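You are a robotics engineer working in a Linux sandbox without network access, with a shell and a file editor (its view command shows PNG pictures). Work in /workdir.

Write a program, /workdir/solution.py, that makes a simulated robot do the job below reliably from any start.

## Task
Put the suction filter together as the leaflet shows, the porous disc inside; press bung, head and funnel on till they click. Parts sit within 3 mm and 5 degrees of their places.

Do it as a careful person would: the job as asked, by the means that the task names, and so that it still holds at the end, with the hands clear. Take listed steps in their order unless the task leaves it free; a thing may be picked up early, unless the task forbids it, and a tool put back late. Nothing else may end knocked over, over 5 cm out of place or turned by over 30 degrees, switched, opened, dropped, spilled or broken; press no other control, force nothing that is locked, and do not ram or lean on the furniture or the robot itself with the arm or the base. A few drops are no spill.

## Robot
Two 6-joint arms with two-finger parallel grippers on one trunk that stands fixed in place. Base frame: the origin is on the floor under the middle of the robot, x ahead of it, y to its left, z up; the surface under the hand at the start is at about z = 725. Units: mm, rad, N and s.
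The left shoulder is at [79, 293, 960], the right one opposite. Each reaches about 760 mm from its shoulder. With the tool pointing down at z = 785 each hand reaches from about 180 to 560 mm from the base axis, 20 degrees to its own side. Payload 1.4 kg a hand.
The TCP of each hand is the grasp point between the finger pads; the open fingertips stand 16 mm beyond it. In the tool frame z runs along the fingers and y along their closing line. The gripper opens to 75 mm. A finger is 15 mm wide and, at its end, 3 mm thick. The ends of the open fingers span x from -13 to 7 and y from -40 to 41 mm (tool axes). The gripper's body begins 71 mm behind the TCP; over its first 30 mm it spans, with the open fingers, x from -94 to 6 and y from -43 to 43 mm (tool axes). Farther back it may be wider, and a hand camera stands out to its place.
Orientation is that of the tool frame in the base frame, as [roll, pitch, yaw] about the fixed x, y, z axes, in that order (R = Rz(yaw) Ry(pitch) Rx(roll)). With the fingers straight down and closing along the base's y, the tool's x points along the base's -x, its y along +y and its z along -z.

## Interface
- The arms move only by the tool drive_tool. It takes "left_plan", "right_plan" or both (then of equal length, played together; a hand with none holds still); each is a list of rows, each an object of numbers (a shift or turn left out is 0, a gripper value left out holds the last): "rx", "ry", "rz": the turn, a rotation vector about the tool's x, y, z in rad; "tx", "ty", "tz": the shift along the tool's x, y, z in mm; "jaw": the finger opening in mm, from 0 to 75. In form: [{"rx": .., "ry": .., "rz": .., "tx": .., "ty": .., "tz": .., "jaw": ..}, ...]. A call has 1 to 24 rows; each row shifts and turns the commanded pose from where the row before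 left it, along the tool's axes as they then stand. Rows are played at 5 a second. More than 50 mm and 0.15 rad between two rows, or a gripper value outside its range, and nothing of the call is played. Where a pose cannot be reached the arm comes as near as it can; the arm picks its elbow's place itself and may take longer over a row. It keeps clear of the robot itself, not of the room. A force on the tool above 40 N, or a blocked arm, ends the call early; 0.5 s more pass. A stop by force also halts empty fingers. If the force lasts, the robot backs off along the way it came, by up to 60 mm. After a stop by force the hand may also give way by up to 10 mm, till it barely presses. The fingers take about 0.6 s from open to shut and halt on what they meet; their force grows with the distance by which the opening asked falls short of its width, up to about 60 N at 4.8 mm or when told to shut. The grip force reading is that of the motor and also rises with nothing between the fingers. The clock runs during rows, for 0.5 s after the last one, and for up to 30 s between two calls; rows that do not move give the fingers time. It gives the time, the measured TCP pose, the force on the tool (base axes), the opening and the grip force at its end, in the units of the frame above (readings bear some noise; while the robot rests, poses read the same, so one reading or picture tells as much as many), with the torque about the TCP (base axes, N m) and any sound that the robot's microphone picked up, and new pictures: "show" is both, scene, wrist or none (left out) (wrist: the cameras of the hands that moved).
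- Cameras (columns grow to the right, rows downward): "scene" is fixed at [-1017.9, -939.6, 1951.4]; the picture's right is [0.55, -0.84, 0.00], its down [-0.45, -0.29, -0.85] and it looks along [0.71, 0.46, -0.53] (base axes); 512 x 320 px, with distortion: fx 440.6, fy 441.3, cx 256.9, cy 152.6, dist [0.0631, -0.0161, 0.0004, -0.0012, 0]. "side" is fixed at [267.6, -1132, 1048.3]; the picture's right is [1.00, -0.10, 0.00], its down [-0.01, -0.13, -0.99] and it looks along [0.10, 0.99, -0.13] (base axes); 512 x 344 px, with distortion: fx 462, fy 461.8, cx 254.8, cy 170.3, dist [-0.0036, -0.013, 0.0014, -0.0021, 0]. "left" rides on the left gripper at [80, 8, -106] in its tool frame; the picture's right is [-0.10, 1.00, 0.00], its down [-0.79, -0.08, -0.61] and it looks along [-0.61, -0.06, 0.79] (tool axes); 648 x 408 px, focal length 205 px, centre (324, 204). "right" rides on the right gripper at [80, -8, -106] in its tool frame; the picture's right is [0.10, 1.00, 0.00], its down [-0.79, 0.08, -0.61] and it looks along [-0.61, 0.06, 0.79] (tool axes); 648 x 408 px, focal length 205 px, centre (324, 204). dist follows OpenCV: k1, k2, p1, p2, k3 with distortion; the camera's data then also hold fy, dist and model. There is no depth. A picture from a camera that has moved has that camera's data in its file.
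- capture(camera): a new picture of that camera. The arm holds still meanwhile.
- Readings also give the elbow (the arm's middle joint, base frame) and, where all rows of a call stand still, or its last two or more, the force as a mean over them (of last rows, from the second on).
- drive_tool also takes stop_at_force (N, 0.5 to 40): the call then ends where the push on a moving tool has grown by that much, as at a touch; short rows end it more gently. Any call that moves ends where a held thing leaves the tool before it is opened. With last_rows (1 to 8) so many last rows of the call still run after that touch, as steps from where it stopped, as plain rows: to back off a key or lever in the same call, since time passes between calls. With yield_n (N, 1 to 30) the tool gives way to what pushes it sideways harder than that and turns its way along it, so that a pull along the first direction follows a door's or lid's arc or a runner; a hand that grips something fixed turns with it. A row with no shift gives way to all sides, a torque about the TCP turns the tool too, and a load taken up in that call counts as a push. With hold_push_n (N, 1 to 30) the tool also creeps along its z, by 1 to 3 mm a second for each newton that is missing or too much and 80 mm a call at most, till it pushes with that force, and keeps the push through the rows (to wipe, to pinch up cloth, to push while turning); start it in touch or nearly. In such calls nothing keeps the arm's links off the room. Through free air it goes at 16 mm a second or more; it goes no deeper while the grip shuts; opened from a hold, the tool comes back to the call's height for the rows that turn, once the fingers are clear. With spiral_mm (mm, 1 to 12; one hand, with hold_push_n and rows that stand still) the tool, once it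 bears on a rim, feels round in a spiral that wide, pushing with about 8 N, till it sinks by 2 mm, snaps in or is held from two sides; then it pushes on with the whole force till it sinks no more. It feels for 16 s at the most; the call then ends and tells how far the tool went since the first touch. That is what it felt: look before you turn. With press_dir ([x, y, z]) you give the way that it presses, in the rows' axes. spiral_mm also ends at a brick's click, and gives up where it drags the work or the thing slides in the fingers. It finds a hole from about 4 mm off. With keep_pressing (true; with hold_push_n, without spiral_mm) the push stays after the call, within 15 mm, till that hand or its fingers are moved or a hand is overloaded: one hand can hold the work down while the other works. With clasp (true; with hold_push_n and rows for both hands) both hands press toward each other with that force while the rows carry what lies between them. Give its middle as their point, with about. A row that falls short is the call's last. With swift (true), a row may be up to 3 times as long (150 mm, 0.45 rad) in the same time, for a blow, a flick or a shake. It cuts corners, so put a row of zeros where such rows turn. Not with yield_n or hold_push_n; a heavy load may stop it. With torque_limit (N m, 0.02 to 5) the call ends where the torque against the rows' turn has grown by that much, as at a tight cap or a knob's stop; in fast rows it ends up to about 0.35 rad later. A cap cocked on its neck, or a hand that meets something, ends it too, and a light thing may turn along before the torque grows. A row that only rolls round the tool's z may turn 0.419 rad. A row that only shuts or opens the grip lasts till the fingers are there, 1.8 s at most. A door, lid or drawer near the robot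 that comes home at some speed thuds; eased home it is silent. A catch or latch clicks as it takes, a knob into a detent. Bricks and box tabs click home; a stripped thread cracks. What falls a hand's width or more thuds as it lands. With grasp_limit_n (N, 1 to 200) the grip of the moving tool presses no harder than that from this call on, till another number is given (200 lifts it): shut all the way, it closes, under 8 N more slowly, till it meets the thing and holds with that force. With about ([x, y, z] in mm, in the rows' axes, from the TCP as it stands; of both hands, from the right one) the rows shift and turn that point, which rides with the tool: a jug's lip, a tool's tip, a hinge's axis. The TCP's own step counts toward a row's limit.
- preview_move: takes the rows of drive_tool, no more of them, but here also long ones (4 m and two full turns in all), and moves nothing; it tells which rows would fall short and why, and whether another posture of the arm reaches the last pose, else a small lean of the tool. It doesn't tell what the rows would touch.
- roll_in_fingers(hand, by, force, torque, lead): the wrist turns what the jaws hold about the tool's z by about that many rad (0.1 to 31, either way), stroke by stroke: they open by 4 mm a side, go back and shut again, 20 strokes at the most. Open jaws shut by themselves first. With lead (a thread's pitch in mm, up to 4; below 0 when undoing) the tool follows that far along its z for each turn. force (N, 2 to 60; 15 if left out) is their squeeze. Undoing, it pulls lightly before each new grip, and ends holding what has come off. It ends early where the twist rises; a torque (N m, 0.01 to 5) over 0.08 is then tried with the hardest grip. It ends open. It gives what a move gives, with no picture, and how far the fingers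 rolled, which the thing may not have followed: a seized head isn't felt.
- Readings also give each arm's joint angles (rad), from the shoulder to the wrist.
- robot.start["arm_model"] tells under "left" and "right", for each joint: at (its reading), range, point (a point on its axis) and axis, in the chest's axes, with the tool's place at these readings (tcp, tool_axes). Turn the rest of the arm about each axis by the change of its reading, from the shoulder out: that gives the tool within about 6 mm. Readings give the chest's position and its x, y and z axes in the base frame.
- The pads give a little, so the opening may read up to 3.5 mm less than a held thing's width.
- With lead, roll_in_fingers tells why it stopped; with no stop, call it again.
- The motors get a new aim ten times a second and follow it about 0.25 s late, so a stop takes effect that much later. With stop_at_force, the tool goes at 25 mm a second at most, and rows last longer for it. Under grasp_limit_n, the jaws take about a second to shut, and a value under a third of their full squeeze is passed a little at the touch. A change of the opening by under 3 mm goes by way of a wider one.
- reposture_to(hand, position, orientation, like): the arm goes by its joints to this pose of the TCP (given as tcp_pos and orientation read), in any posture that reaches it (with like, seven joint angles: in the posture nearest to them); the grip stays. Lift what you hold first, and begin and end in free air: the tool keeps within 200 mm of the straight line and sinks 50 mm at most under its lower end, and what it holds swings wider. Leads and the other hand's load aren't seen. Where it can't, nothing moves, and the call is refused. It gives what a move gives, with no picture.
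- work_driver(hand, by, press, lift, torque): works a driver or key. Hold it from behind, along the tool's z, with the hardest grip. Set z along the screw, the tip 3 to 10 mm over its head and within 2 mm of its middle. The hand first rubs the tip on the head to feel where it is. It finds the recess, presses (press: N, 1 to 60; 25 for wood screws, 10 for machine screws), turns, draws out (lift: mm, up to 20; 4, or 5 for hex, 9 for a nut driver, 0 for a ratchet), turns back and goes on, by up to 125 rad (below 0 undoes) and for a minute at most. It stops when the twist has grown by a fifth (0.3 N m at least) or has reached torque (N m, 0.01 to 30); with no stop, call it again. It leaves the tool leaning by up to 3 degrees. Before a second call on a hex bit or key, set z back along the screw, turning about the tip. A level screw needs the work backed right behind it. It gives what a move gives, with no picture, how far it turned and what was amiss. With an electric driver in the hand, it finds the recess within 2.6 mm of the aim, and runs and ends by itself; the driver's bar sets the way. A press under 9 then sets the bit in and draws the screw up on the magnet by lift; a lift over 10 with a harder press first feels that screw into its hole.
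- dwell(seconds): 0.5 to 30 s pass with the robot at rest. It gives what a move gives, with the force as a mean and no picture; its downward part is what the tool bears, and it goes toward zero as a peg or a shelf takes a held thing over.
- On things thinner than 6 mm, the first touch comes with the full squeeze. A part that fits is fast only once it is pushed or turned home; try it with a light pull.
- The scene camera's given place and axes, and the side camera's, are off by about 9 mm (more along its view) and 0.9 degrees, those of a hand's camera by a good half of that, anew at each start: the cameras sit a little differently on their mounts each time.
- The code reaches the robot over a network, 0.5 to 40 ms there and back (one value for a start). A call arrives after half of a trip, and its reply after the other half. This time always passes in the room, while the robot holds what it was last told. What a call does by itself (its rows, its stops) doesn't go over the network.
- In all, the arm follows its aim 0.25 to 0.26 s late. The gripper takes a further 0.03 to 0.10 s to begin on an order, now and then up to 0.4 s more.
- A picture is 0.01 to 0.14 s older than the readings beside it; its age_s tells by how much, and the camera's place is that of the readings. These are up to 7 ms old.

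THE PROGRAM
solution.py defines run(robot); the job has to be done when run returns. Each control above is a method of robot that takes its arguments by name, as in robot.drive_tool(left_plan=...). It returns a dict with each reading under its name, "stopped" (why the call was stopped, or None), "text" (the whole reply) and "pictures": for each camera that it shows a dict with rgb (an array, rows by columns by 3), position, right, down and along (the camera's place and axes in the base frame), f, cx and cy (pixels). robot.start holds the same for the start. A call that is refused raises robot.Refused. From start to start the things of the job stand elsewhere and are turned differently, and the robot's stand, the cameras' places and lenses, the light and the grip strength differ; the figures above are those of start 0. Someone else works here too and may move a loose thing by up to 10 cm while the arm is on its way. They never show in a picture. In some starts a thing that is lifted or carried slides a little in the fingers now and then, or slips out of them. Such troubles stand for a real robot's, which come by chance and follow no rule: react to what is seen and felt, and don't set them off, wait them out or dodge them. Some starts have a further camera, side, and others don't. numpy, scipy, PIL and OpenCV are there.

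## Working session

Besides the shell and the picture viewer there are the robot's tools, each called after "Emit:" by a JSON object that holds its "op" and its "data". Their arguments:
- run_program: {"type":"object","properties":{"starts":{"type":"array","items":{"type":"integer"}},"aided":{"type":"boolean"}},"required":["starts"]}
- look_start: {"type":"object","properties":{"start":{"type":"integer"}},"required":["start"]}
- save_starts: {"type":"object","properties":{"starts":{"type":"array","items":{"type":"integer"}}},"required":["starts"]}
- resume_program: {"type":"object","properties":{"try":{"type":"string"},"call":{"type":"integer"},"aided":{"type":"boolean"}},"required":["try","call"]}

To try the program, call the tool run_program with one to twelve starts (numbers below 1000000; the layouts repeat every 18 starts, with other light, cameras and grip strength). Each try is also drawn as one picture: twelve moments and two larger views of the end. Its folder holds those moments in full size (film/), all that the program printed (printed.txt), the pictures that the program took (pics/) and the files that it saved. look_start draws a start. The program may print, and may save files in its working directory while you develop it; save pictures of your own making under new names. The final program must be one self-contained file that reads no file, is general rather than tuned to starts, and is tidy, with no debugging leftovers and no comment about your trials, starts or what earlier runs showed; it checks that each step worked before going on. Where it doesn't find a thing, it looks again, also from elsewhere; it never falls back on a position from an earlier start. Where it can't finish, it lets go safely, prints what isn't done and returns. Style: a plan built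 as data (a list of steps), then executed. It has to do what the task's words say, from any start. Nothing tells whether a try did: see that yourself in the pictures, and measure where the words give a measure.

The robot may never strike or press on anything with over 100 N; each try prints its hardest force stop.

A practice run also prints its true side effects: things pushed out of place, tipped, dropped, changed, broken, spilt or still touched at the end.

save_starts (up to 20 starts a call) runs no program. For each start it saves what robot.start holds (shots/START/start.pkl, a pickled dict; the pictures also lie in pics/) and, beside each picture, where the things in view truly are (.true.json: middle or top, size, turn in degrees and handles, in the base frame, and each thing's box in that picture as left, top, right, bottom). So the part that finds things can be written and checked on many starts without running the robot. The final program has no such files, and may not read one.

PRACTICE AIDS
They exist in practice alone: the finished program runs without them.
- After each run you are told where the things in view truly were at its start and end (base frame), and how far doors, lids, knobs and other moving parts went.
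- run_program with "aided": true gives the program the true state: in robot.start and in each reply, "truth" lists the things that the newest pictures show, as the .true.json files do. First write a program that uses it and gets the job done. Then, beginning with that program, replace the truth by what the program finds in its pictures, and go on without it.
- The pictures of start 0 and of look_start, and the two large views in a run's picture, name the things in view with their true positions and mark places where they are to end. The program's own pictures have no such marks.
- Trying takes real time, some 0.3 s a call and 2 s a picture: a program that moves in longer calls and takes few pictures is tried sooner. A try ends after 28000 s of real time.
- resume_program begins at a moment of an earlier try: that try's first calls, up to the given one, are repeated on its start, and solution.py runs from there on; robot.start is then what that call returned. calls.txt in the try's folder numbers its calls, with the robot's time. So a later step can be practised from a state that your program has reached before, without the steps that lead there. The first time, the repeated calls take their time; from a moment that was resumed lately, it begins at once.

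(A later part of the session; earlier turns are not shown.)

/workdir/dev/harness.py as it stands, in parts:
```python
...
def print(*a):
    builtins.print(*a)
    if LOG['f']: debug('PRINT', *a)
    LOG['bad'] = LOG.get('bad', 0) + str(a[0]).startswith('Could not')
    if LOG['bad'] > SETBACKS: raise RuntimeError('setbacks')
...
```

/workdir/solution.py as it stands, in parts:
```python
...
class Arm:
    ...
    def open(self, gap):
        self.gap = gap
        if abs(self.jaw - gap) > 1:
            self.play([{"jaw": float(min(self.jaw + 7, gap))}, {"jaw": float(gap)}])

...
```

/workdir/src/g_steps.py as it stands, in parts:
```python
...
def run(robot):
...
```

Emit:
{"op": "run_program", "data": {"starts": [9027,9019,9020,9021,9022,9023,9024,18009,18012,18015,18016,18017]}}

```text
start 9027: the program ran to its end; ended at 548 s after 331 calls; force stops 0; side effects: none; picture: runs/060_start9027/film.png
truly, at the start (base frame, mm): porous disc middle [363.0, 324.0, 731.0], turned 30.0 degrees; funnel lid middle [292.0, -155.0, 743.0], turned -31.0 degrees; rubber bung middle [316.0, -40.0, 747.0], turned 126.0 degrees; filter head middle [552.0, 79.0, 753.0], turned -92.0 degrees; filter funnel middle [508.0, 253.0, 770.0], turned 122.0 degrees; suction foot middle [457.0, 40.0, 762.0], turned -90.0 degrees; filter set board middle [430.0, 40.0, 743.0], turned -90.0 degrees
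truly, at the end (base frame, mm): porous disc middle [454.0, 40.0, 832.0], turned 9.0 degrees; funnel lid middle [454.0, 40.0, 907.0], turned 22.0 degrees; rubber bung middle [455.0, 40.0, 790.0], turned 128.0 degrees; filter head middle [455.0, 40.0, 804.0], turned -108.0 degrees; filter funnel middle [455.0, 40.0, 864.0], turned 101.0 degrees; folded teal t-shirt middle [424.0, -519.0, 754.0], turned -89.0 degrees; folded teal t-shirt middle [441.0, -514.0, 734.0], turned -91.0 degrees
Could not put the bung into the foot this time: the left arm was stopped (stopped in row 8 (left hand): the held thing left the tool; the commanded pose is now the measured one).
The bung is no longer where it was.
Could not put the bung into the foot this time: something has been moved.
Could not lay the disc into the head this time: the left arm was stopped (stopped in row 16 (left hand): the held thing left the tool; the commanded pose is now the measured one).
The suction filter is put together.

start 9019: the program ran to its end; ended at 445 s after 265 calls; force stops 0; side effects: none; picture: runs/060_start9019/film.png
truly, at the start (base frame, mm): porous disc middle [515.0, 267.0, 731.0], turned 90.0 degrees; funnel lid middle [323.0, -108.0, 747.0], turned 50.0 degrees; rubber bung middle [354.0, 148.0, 747.0], turned 89.0 degrees; filter head middle [351.0, -259.0, 761.0], turned -160.0 degrees; filter funnel middle [561.0, 29.0, 768.0], turned 2.0 degrees; suction foot middle [457.0, -10.0, 762.0], turned -90.0 degrees; filter set board middle [430.0, -10.0, 743.0], turned -90.0 degrees
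truly, at the end (base frame, mm): porous disc middle [456.0, -10.0, 832.0], turned 109.0 degrees; funnel lid middle [455.0, -10.0, 907.0], turned 41.0 degrees; rubber bung middle [455.0, -10.0, 790.0], turned 79.0 degrees; filter head middle [456.0, -10.0, 804.0], turned -149.0 degrees; filter funnel middle [456.0, -10.0, 864.0], turned -17.0 degrees; folded teal t-shirt middle [424.0, -569.0, 754.0], turned -89.0 degrees; folded teal t-shirt middle [441.0, -564.0, 734.0], turned -91.0 degrees
truly, parts that move: brown sample box left lid wing turns from 90 (shut) to 0 (open) degrees: 0 at the start, 0 to 0 on the way, 0 at the end; brown sample box lid turns from 90 (shut) to 0 (open) degrees: 0 at the start, 0 to 0 on the way, 0 at the end; brown sample box left back ear turns from 90 (shut) to 0 (open) degrees: 0 at the start, 0 to 0 on the way, 0 at the end; brown sample box left side turns from 90 (shut) to 0 (open) degrees: 0 at the start, 0 to 0 on the way, 0 at the end
The suction filter is put together.

start 9020: the program ran to its end; ended at 418 s after 250 calls; force stops 0; side effects: none; picture: runs/060_start9020/film.png
truly, at the start (base frame, mm): porous disc middle [226.0, 34.0, 731.0], turned -64.0 degrees; funnel lid middle [249.0, -237.0, 744.0], turned 54.0 degrees; rubber bung middle [477.0, 237.0, 739.0], turned -180.0 degrees; filter head middle [468.0, 83.0, 761.0], turned -137.0 degrees; filter funnel middle [274.0, -123.0, 770.0], turned 62.0 degrees; suction foot middle [407.0, -60.0, 762.0], turned -90.0 degrees; filter set board middle [380.0, -60.0, 743.0], turned -90.0 degrees; suction filter leaflet middle [665.0, 24.0, 858.0], turned -90.0 degrees
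truly, at the end (base frame, mm): funnel lid middle [406.0, -60.0, 908.0], turned -6.0 degrees; rubber bung middle [405.0, -60.0, 790.0], turned 151.0 degrees; filter head middle [406.0, -60.0, 804.0], turned -147.0 degrees; filter funnel middle [406.0, -60.0, 864.0], turned 33.0 degrees; folded teal t-shirt middle [374.0, -619.0, 754.0], turned -89.0 degrees; folded teal t-shirt middle [391.0, -614.0, 734.0], turned -91.0 degrees; suction foot middle [407.0, -60.0, 762.0], turned -90.0 degrees; filter set board middle [380.0, -60.0, 743.0], turned -90.0 degrees
The suction filter is put together.

start 9021: the program ran to its end; ended at 501 s after 296 calls; force stops 0; side effects: none; picture: runs/060_start9021/film.png
truly, at the start (base frame, mm): porous disc middle [233.0, 133.0, 731.0], turned 70.0 degrees; funnel lid middle [315.0, -282.0, 747.0], turned 150.0 degrees; rubber bung middle [400.0, 55.0, 747.0], turned 158.0 degrees; filter head middle [455.0, -230.0, 761.0], turned -164.0 degrees; filter funnel middle [226.0, -75.0, 762.0], turned 8.0 degrees; suction foot middle [407.0, -60.0, 762.0], turned -90.0 degrees; filter set board middle [380.0, -60.0, 743.0], turned -90.0 degrees; suction filter leaflet middle [658.0, -128.0, 858.0], turned -87.0 degrees
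truly, at the end (base frame, mm): porous disc middle [405.0, -59.0, 832.0], turned 108.0 degrees; funnel lid middle [405.0, -60.0, 908.0], turned 143.0 degrees; rubber bung middle [405.0, -60.0, 790.0], turned 148.0 degrees; filter head middle [405.0, -60.0, 804.0], turned -74.0 degrees; filter funnel middle [405.0, -59.0, 864.0], turned 171.0 degrees; folded teal t-shirt middle [374.0, -619.0, 754.0], turned -89.0 degrees; folded teal t-shirt middle [391.0, -614.0, 734.0], turned -91.0 degrees; suction foot middle [407.0, -60.0, 762.0], turned -90.0 degrees; filter set board middle [380.0, -60.0, 743.0], turned -90.0 degrees
Could not lay the disc into the head this time: the left arm was stopped (stopped in row 8 (left hand): the held thing left the tool; the commanded pose is now the measured one).
Could not lay the disc into the head this time: the left hand has met something.
The suction filter is put together.

start 9022: the program ran to its end; ended at 486 s after 275 calls; force stops 0; side effects: none; picture: runs/060_start9022/film.png
truly, at the start (base frame, mm): porous disc middle [479.0, 214.0, 739.0], turned -143.0 degrees; funnel lid middle [249.0, 118.0, 744.0], turned -87.0 degrees; rubber bung middle [276.0, 4.0, 747.0], turned -167.0 degrees; filter head middle [429.0, -197.0, 761.0], turned 31.0 degrees; filter funnel middle [364.0, 260.0, 767.0], turned -132.0 degrees; suction foot middle [407.0, -10.0, 762.0], turned -90.0 degrees; filter set board middle [380.0, -10.0, 743.0], turned -90.0 degrees; suction filter leaflet middle [655.0, -74.0, 858.0], turned -80.0 degrees
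truly, at the end (base frame, mm): porous disc middle [406.0, -10.0, 832.0], turned -164.0 degrees; funnel lid middle [405.0, -10.0, 907.0], turned 154.0 degrees; rubber bung middle [405.0, -10.0, 790.0], turned 163.0 degrees; filter head middle [406.0, -10.0, 804.0], turned 11.0 degrees; filter funnel middle [406.0, -10.0, 864.0], turned 159.0 degrees; folded teal t-shirt middle [374.0, -569.0, 754.0], turned -89.0 degrees; folded teal t-shirt middle [391.0, -564.0, 734.0], turned -91.0 degrees
The suction filter is put together.

start 9023: the program ran to its end; ended at 553 s after 330 calls; force stops 0; side effects: none; picture: runs/060_start9023/film.png
truly, at the start (base frame, mm): porous disc middle [406.0, 99.0, 739.0], turned 175.0 degrees; funnel lid middle [387.0, -61.0, 747.0], turned 180.0 degrees; rubber bung middle [623.0, 268.0, 744.0], turned -80.0 degrees; filter head middle [551.0, -162.0, 761.0], turned 34.0 degrees; filter funnel middle [412.0, 250.0, 770.0], turned -13.0 degrees; suction foot middle [507.0, 40.0, 762.0], turned -90.0 degrees; filter set board middle [480.0, 40.0, 743.0], turned -90.0 degrees
truly, at the end (base frame, mm): porous disc middle [506.0, 41.0, 832.0], turned 176.0 degrees; funnel lid middle [505.0, 42.0, 908.0], turned -164.0 degrees; rubber bung middle [505.0, 40.0, 790.0], turned -118.0 degrees; filter head middle [505.0, 41.0, 804.0], turned 19.0 degrees; filter funnel middle [506.0, 41.0, 864.0], turned -33.0 degrees; folded teal t-shirt middle [474.0, -519.0, 754.0], turned -89.0 degrees; folded teal t-shirt middle [491.0, -514.0, 734.0], turned -91.0 degrees
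truly, parts that move: brown sample box left lid wing turns from 90 (shut) to 0 (open) degrees: 0 at the start, 0 to 0 on the way, 0 at the end; brown sample box left back ear turns from 90 (shut) to 0 (open) degrees: 0 at the start, 0 to 0 on the way, 0 at the end
Could not put the bung into the foot this time: the bung lies otherwise than it seemed from afar.
The suction filter is put together.

start 9024: the program ran to its end; ended at 419 s after 255 calls; force stops 0; side effects: none; picture: runs/060_start9024/film.png
truly, at the start (base frame, mm): porous disc middle [473.0, 53.0, 739.0], turned -68.0 degrees; funnel lid middle [392.0, -204.0, 747.0], turned 120.0 degrees; rubber bung middle [510.0, 159.0, 747.0], turned 134.0 degrees; filter head middle [402.0, -84.0, 761.0], turned -141.0 degrees; filter funnel middle [314.0, 87.0, 762.0], turned 153.0 degrees; filter set board middle [480.0, -60.0, 743.0], turned -90.0 degrees; suction foot middle [507.0, -60.0, 762.0], turned -90.0 degrees
truly, at the end (base frame, mm): porous disc middle [506.0, -60.0, 832.0], turned -93.0 degrees; funnel lid middle [506.0, -60.0, 907.0], turned 131.0 degrees; rubber bung middle [505.0, -60.0, 790.0], turned 113.0 degrees; filter head middle [505.0, -60.0, 804.0], turned -142.0 degrees; filter funnel middle [505.0, -60.0, 864.0], turned 124.0 degrees; folded teal t-shirt middle [474.0, -619.0, 754.0], turned -89.0 degrees; folded teal t-shirt middle [491.0, -614.0, 734.0], turned -91.0 degrees
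The disc is no longer where it was.
Could not lay the disc into the head this time: something has been moved.
The suction filter is put together.

start 18009: the program ran to its end; ended at 443 s after 264 calls; force stops 0; side effects: none; picture: runs/060_start18009/film.png
truly, at the start (base frame, mm): porous disc middle [363.0, 324.0, 731.0], turned 30.0 degrees; funnel lid middle [292.0, -155.0, 743.0], turned -31.0 degrees; rubber bung middle [316.0, -40.0, 747.0], turned 126.0 degrees; filter head middle [552.0, 79.0, 753.0], turned -92.0 degrees; filter funnel middle [508.0, 253.0, 770.0], turned 122.0 degrees; filter set board middle [430.0, 40.0, 743.0], turned -90.0 degrees; suction foot middle [457.0, 40.0, 762.0], turned -90.0 degrees; suction filter leaflet middle [713.0, 161.0, 858.0], turned -95.0 degrees
truly, at the end (base frame, mm): funnel lid middle [454.0, 40.0, 907.0], turned 18.0 degrees; rubber bung middle [455.0, 40.0, 790.0], turned 155.0 degrees; filter head middle [455.0, 40.0, 804.0], turned -112.0 degrees; filter funnel middle [455.0, 40.0, 864.0], turned 98.0 degrees; folded teal t-shirt middle [424.0, -519.0, 754.0], turned -89.0 degrees; folded teal t-shirt middle [441.0, -514.0, 734.0], turned -91.0 degrees
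The suction filter is put together.

start 18012: the program ran to its end; ended at 423 s after 251 calls; force stops 0; side effects: none; picture: runs/060_start18012/film.png
truly, at the start (base frame, mm): porous disc middle [294.0, 190.0, 731.0], turned 90.0 degrees; funnel lid middle [276.0, 75.0, 739.0], turned 113.0 degrees; rubber bung middle [330.0, 296.0, 747.0], turned -34.0 degrees; filter head middle [423.0, -172.0, 753.0], turned 61.0 degrees; filter funnel middle [521.0, 325.0, 770.0], turned 30.0 degrees; filter set board middle [430.0, 90.0, 743.0], turned -90.0 degrees; suction foot middle [457.0, 90.0, 762.0], turned -90.0 degrees
truly, at the end (base frame, mm): porous disc middle [455.0, 90.0, 833.0], turned -29.0 degrees; funnel lid middle [456.0, 90.0, 908.0], turned 153.0 degrees; rubber bung middle [455.0, 90.0, 790.0], turned -25.0 degrees; filter head middle [455.0, 90.0, 805.0], turned 90.0 degrees; filter funnel middle [455.0, 90.0, 865.0], turned 0.0 degrees; folded teal t-shirt middle [424.0, -469.0, 754.0], turned -89.0 degrees; folded teal t-shirt middle [441.0, -464.0, 734.0], turned -91.0 degrees; suction foot middle [457.0, 90.0, 762.0], turned -90.0 degrees; filter set board middle [430.0, 90.0, 743.0], turned -90.0 degrees
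The suction filter is put together.

start 18015: the program ran to its end; ended at 464 s after 279 calls; force stops 0; side effects: none; picture: runs/060_start18015/film.png
truly, at the start (base frame, mm): porous disc middle [446.0, 183.0, 739.0], turned 177.0 degrees; funnel lid middle [334.0, -184.0, 747.0], turned 66.0 degrees; rubber bung middle [493.0, -28.0, 747.0], turned 180.0 degrees; filter head middle [273.0, -304.0, 761.0], turned -155.0 degrees; filter funnel middle [243.0, -61.0, 767.0], turned 82.0 degrees; suction foot middle [407.0, -60.0, 762.0], turned -90.0 degrees; filter set board middle [380.0, -60.0, 743.0], turned -90.0 degrees; suction filter leaflet middle [677.0, -110.0, 858.0], turned -89.0 degrees; folded teal t-shirt middle [374.0, -619.0, 754.0], turned -89.0 degrees; folded teal t-shirt middle [391.0, -614.0, 734.0], turned -91.0 degrees
truly, at the end (base frame, mm): porous disc middle [406.0, -60.0, 832.0], turned 149.0 degrees; funnel lid middle [406.0, -61.0, 907.0], turned 57.0 degrees; rubber bung middle [405.0, -60.0, 790.0], turned -171.0 degrees; filter head middle [406.0, -60.0, 804.0], turned 176.0 degrees; filter funnel middle [406.0, -60.0, 864.0], turned 171.0 degrees; folded teal t-shirt middle [374.0, -619.0, 754.0], turned -89.0 degrees; folded teal t-shirt middle [391.0, -614.0, 734.0], turned -91.0 degrees; suction foot middle [407.0, -60.0, 762.0], turned -90.0 degrees; filter set board middle [380.0, -60.0, 743.0], turned -90.0 degrees
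The suction filter is put together.

start 18016: the program ran to its end; ended at 496 s after 291 calls; force stops 0; side effects: none; picture: runs/060_start18016/film.png
truly, at the start (base frame, mm): porous disc middle [396.0, 94.0, 735.0], turned 117.0 degrees; funnel lid middle [389.0, -87.0, 739.0], turned -175.0 degrees; rubber bung middle [464.0, -86.0, 747.0], turned 9.0 degrees; filter head middle [377.0, -304.0, 753.0], turned 161.0 degrees; filter funnel middle [560.0, 134.0, 770.0], turned 47.0 degrees; filter set board middle [530.0, -60.0, 743.0], turned -90.0 degrees; suction foot middle [557.0, -60.0, 762.0], turned -90.0 degrees
truly, at the end (base frame, mm): porous disc middle [555.0, -60.0, 833.0], turned 94.0 degrees; funnel lid middle [555.0, -60.0, 908.0], turned -166.0 degrees; rubber bung middle [555.0, -60.0, 790.0], turned 10.0 degrees; filter head middle [555.0, -60.0, 805.0], turned 152.0 degrees; filter funnel middle [555.0, -60.0, 865.0], turned 28.0 degrees; folded teal t-shirt middle [524.0, -619.0, 754.0], turned -89.0 degrees; folded teal t-shirt middle [541.0, -614.0, 734.0], turned -91.0 degrees
The disc is no longer where it was.
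The disc is no longer where it was.
Could not lay the disc into the head this time: something has been moved.
The disc is no longer where it was.
Could not lay the disc into the head this time: something has been moved.
The suction filter is put together.

start 18017: the program ran to its end; ended at 502 s after 293 calls; force stops 0; side effects: none; picture: runs/060_start18017/film.png
truly, at the start (base frame, mm): porous disc middle [517.0, -17.0, 731.0], turned -144.0 degrees; funnel lid middle [376.0, -270.0, 745.0], turned 95.0 degrees; rubber bung middle [229.0, 96.0, 746.0], turned -100.0 degrees; filter head middle [255.0, -74.0, 753.0], turned -134.0 degrees; filter funnel middle [450.0, 181.0, 770.0], turned 78.0 degrees; suction foot middle [407.0, -10.0, 762.0], turned -90.0 degrees; filter set board middle [380.0, -10.0, 743.0], turned -90.0 degrees; suction filter leaflet middle [651.0, 27.0, 858.0], turned -91.0 degrees
truly, at the end (base frame, mm): porous disc middle [406.0, -10.0, 832.0], turned -123.0 degrees; funnel lid middle [405.0, -10.0, 907.0], turned 173.0 degrees; rubber bung middle [405.0, -10.0, 790.0], turned 23.0 degrees; filter head middle [406.0, -10.0, 804.0], turned 177.0 degrees; filter funnel middle [406.0, -10.0, 864.0], turned 58.0 degrees; folded teal t-shirt middle [374.0, -569.0, 754.0], turned -89.0 degrees; folded teal t-shirt middle [391.0, -564.0, 734.0], turned -91.0 degrees
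The suction filter is put together.
```

```bash
cd /workdir && python - <<'EOF'
import cv2,numpy as np,glob,os
def sheet(run,sl,cols,out,crop):
    fs=sorted(glob.glob(f'runs/{run}/pics/*.png'))[sl]; ims=[]
    for f in fs:
        im=cv2.imread(f)[::-1,::-1].copy()
        im=im[150:400,214:434].copy() if crop else cv2.resize(im,None,fx=.55,fy=.55,interpolation=cv2.INTER_AREA)
        cv2.putText(im,run[9:]+' '+os.path.basename(f)[:-4],(4,14),0,.42,(0,255,255),1); ims.append(im)
    return np.vstack([np.hstack(ims[i:i+cols]) for i in range(0,len(ims),cols)])
cv2.imwrite('v/a.png',np.vstack([sheet(r,slice(-20,-6),7,0,1) for r in ('060_start9020','060_start18009')]))
cv2.imwrite('v/b.png',sheet('060_start18016',slice(-36,-20),4,0,0))
EOF
```

```text
(no output)
```

View /workdir/v/a.png

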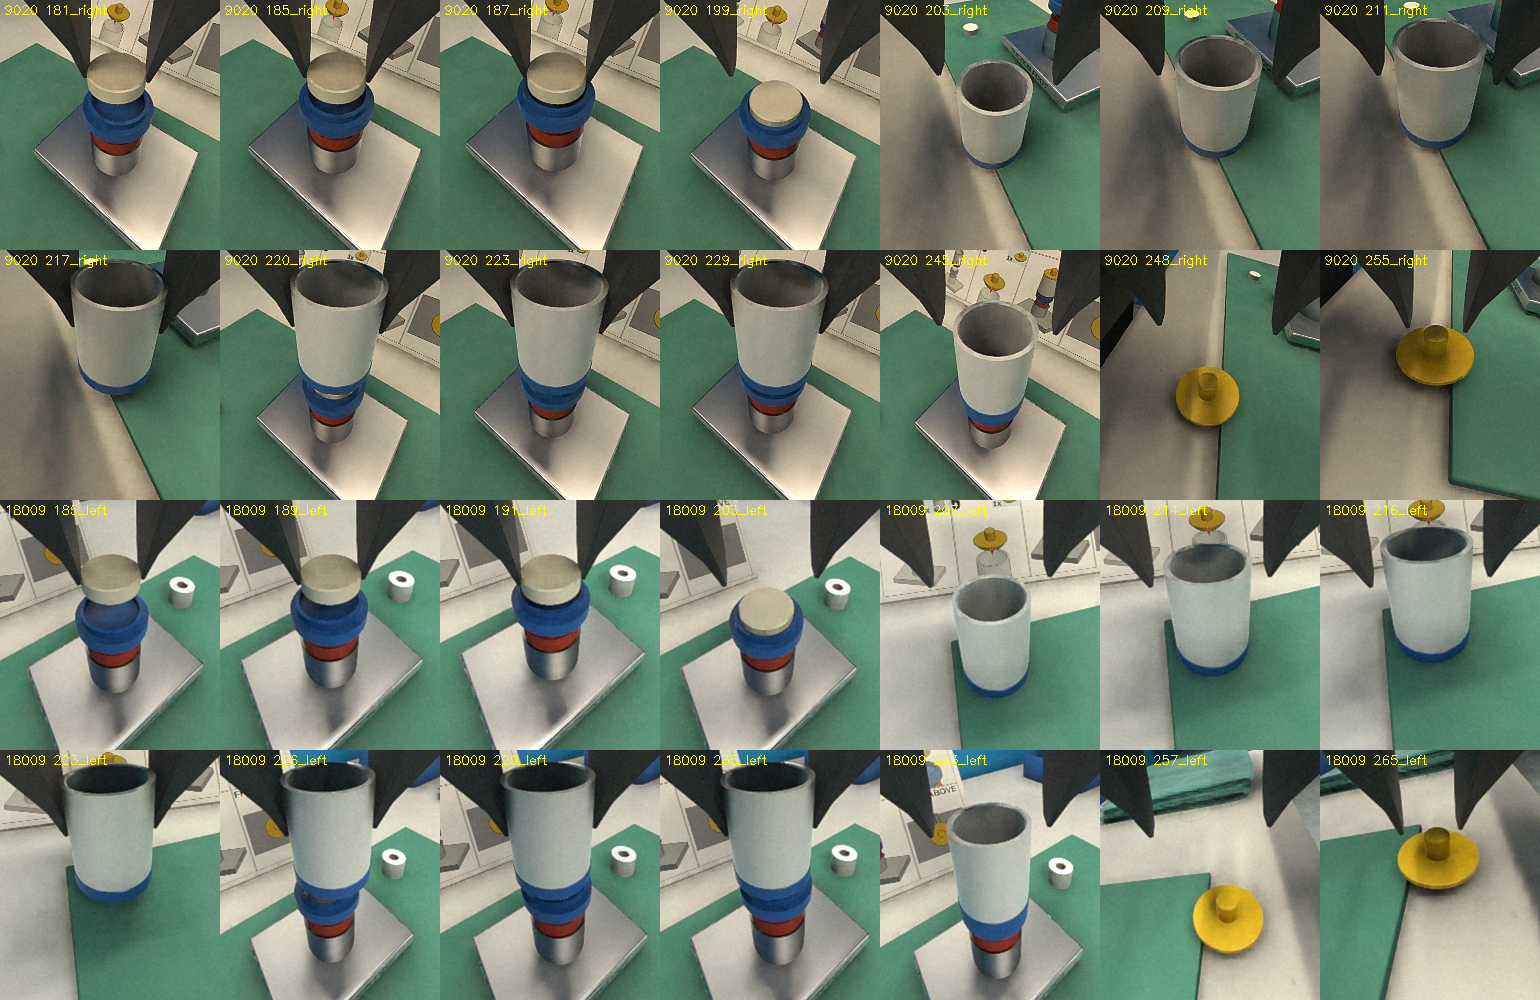

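View /workdir/v/b.png

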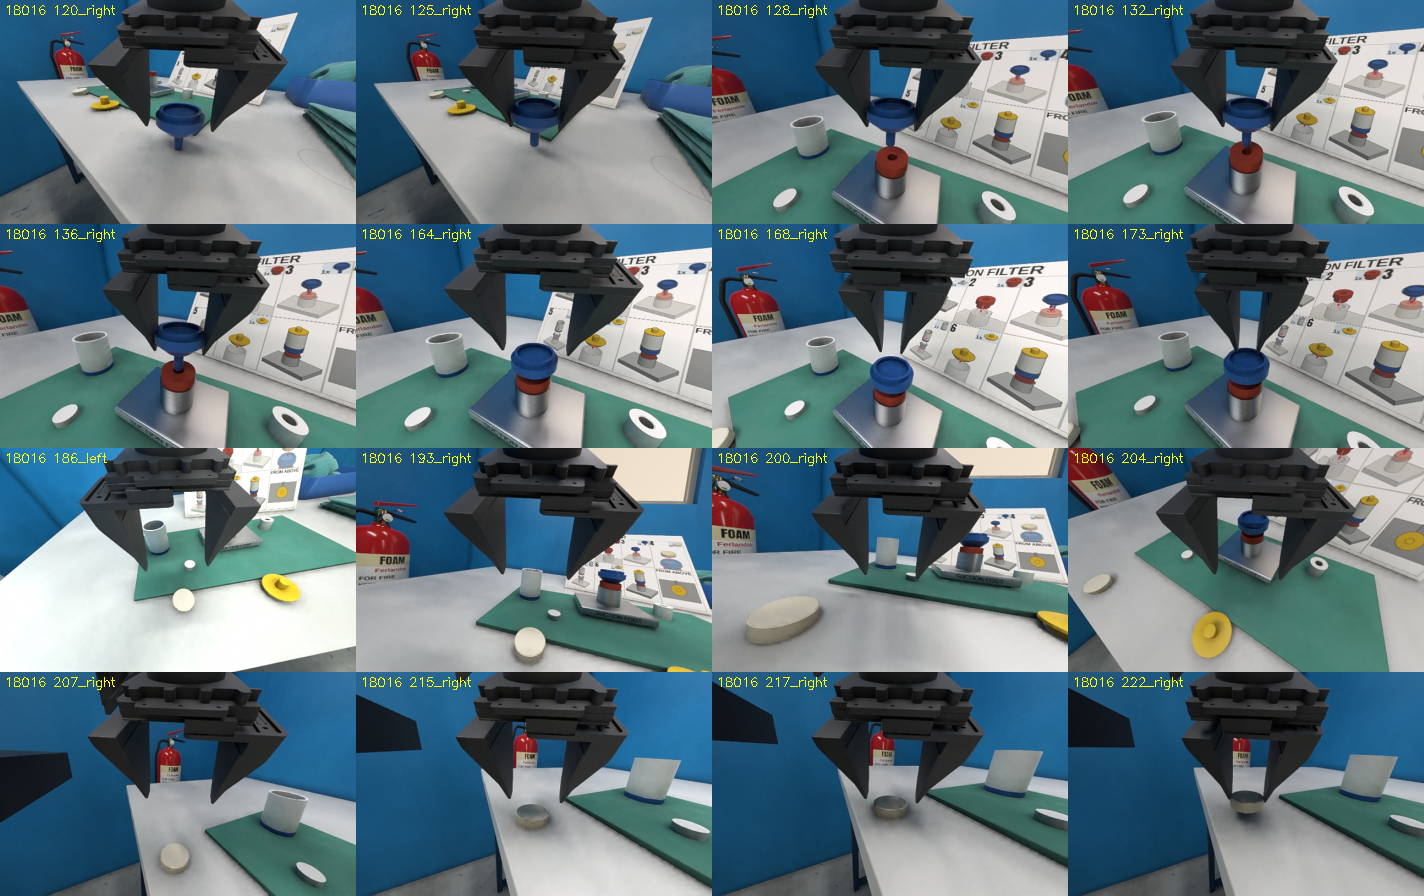

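```bash
cd /workdir && ls -l --time-style=full-iso solution.py && wc -l solution.py && python -c "import ast;ast.parse(open('solution.py').read());print('parses')" && grep -nE "open\(|truth|pickle|imwrite|np\.load|np\.save" solution.py | head; ls -lt --time-style=full-iso | head -12
```

```text
-rw-r--r-- 1 agent agent 86175 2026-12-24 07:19:56.175766035 +0000 solution.py
1772 solution.py
parses
951:    def open(self, gap):
1190:        arm.open(WIDE_OPEN)
1399:            arm.open(WIDE_OPEN)
1482:    arm.open(move.jaw)
1545:    arm.open(arm.gap)
1669:    arm.open(jaw)
1679:    arm.open(jaw)
1701:        arm.open(arm.gap)
total 128
drwxr-xr-x 242 agent agent 12288 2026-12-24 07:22:30.633764715 +0000 runs
-rw-r--r--   1 agent agent 86175 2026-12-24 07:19:56.175766035 +0000 solution.py
drwxr-xr-x   3 agent agent  4096 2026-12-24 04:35:04.580356260 +0000 dev
drwxr-xr-x   2 agent agent  4096 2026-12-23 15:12:01.498039498 +0000 src
drwxr-xr-x  42 agent agent  4096 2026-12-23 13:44:04.359086127 +0000 shots
drwxr-xr-x   2 agent agent  4096 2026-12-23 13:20:11.047025672 +0000 v
-rw-r--r--   1 agent agent   447 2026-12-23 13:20:10.684186644 +0000 mont.py
drwxr-xr-x   2 agent agent  4096 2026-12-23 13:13:52.927009723 +0000 pics
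drwxr-xr-x   3 agent agent  4096 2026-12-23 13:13:52.917055514 +0000 start0
```

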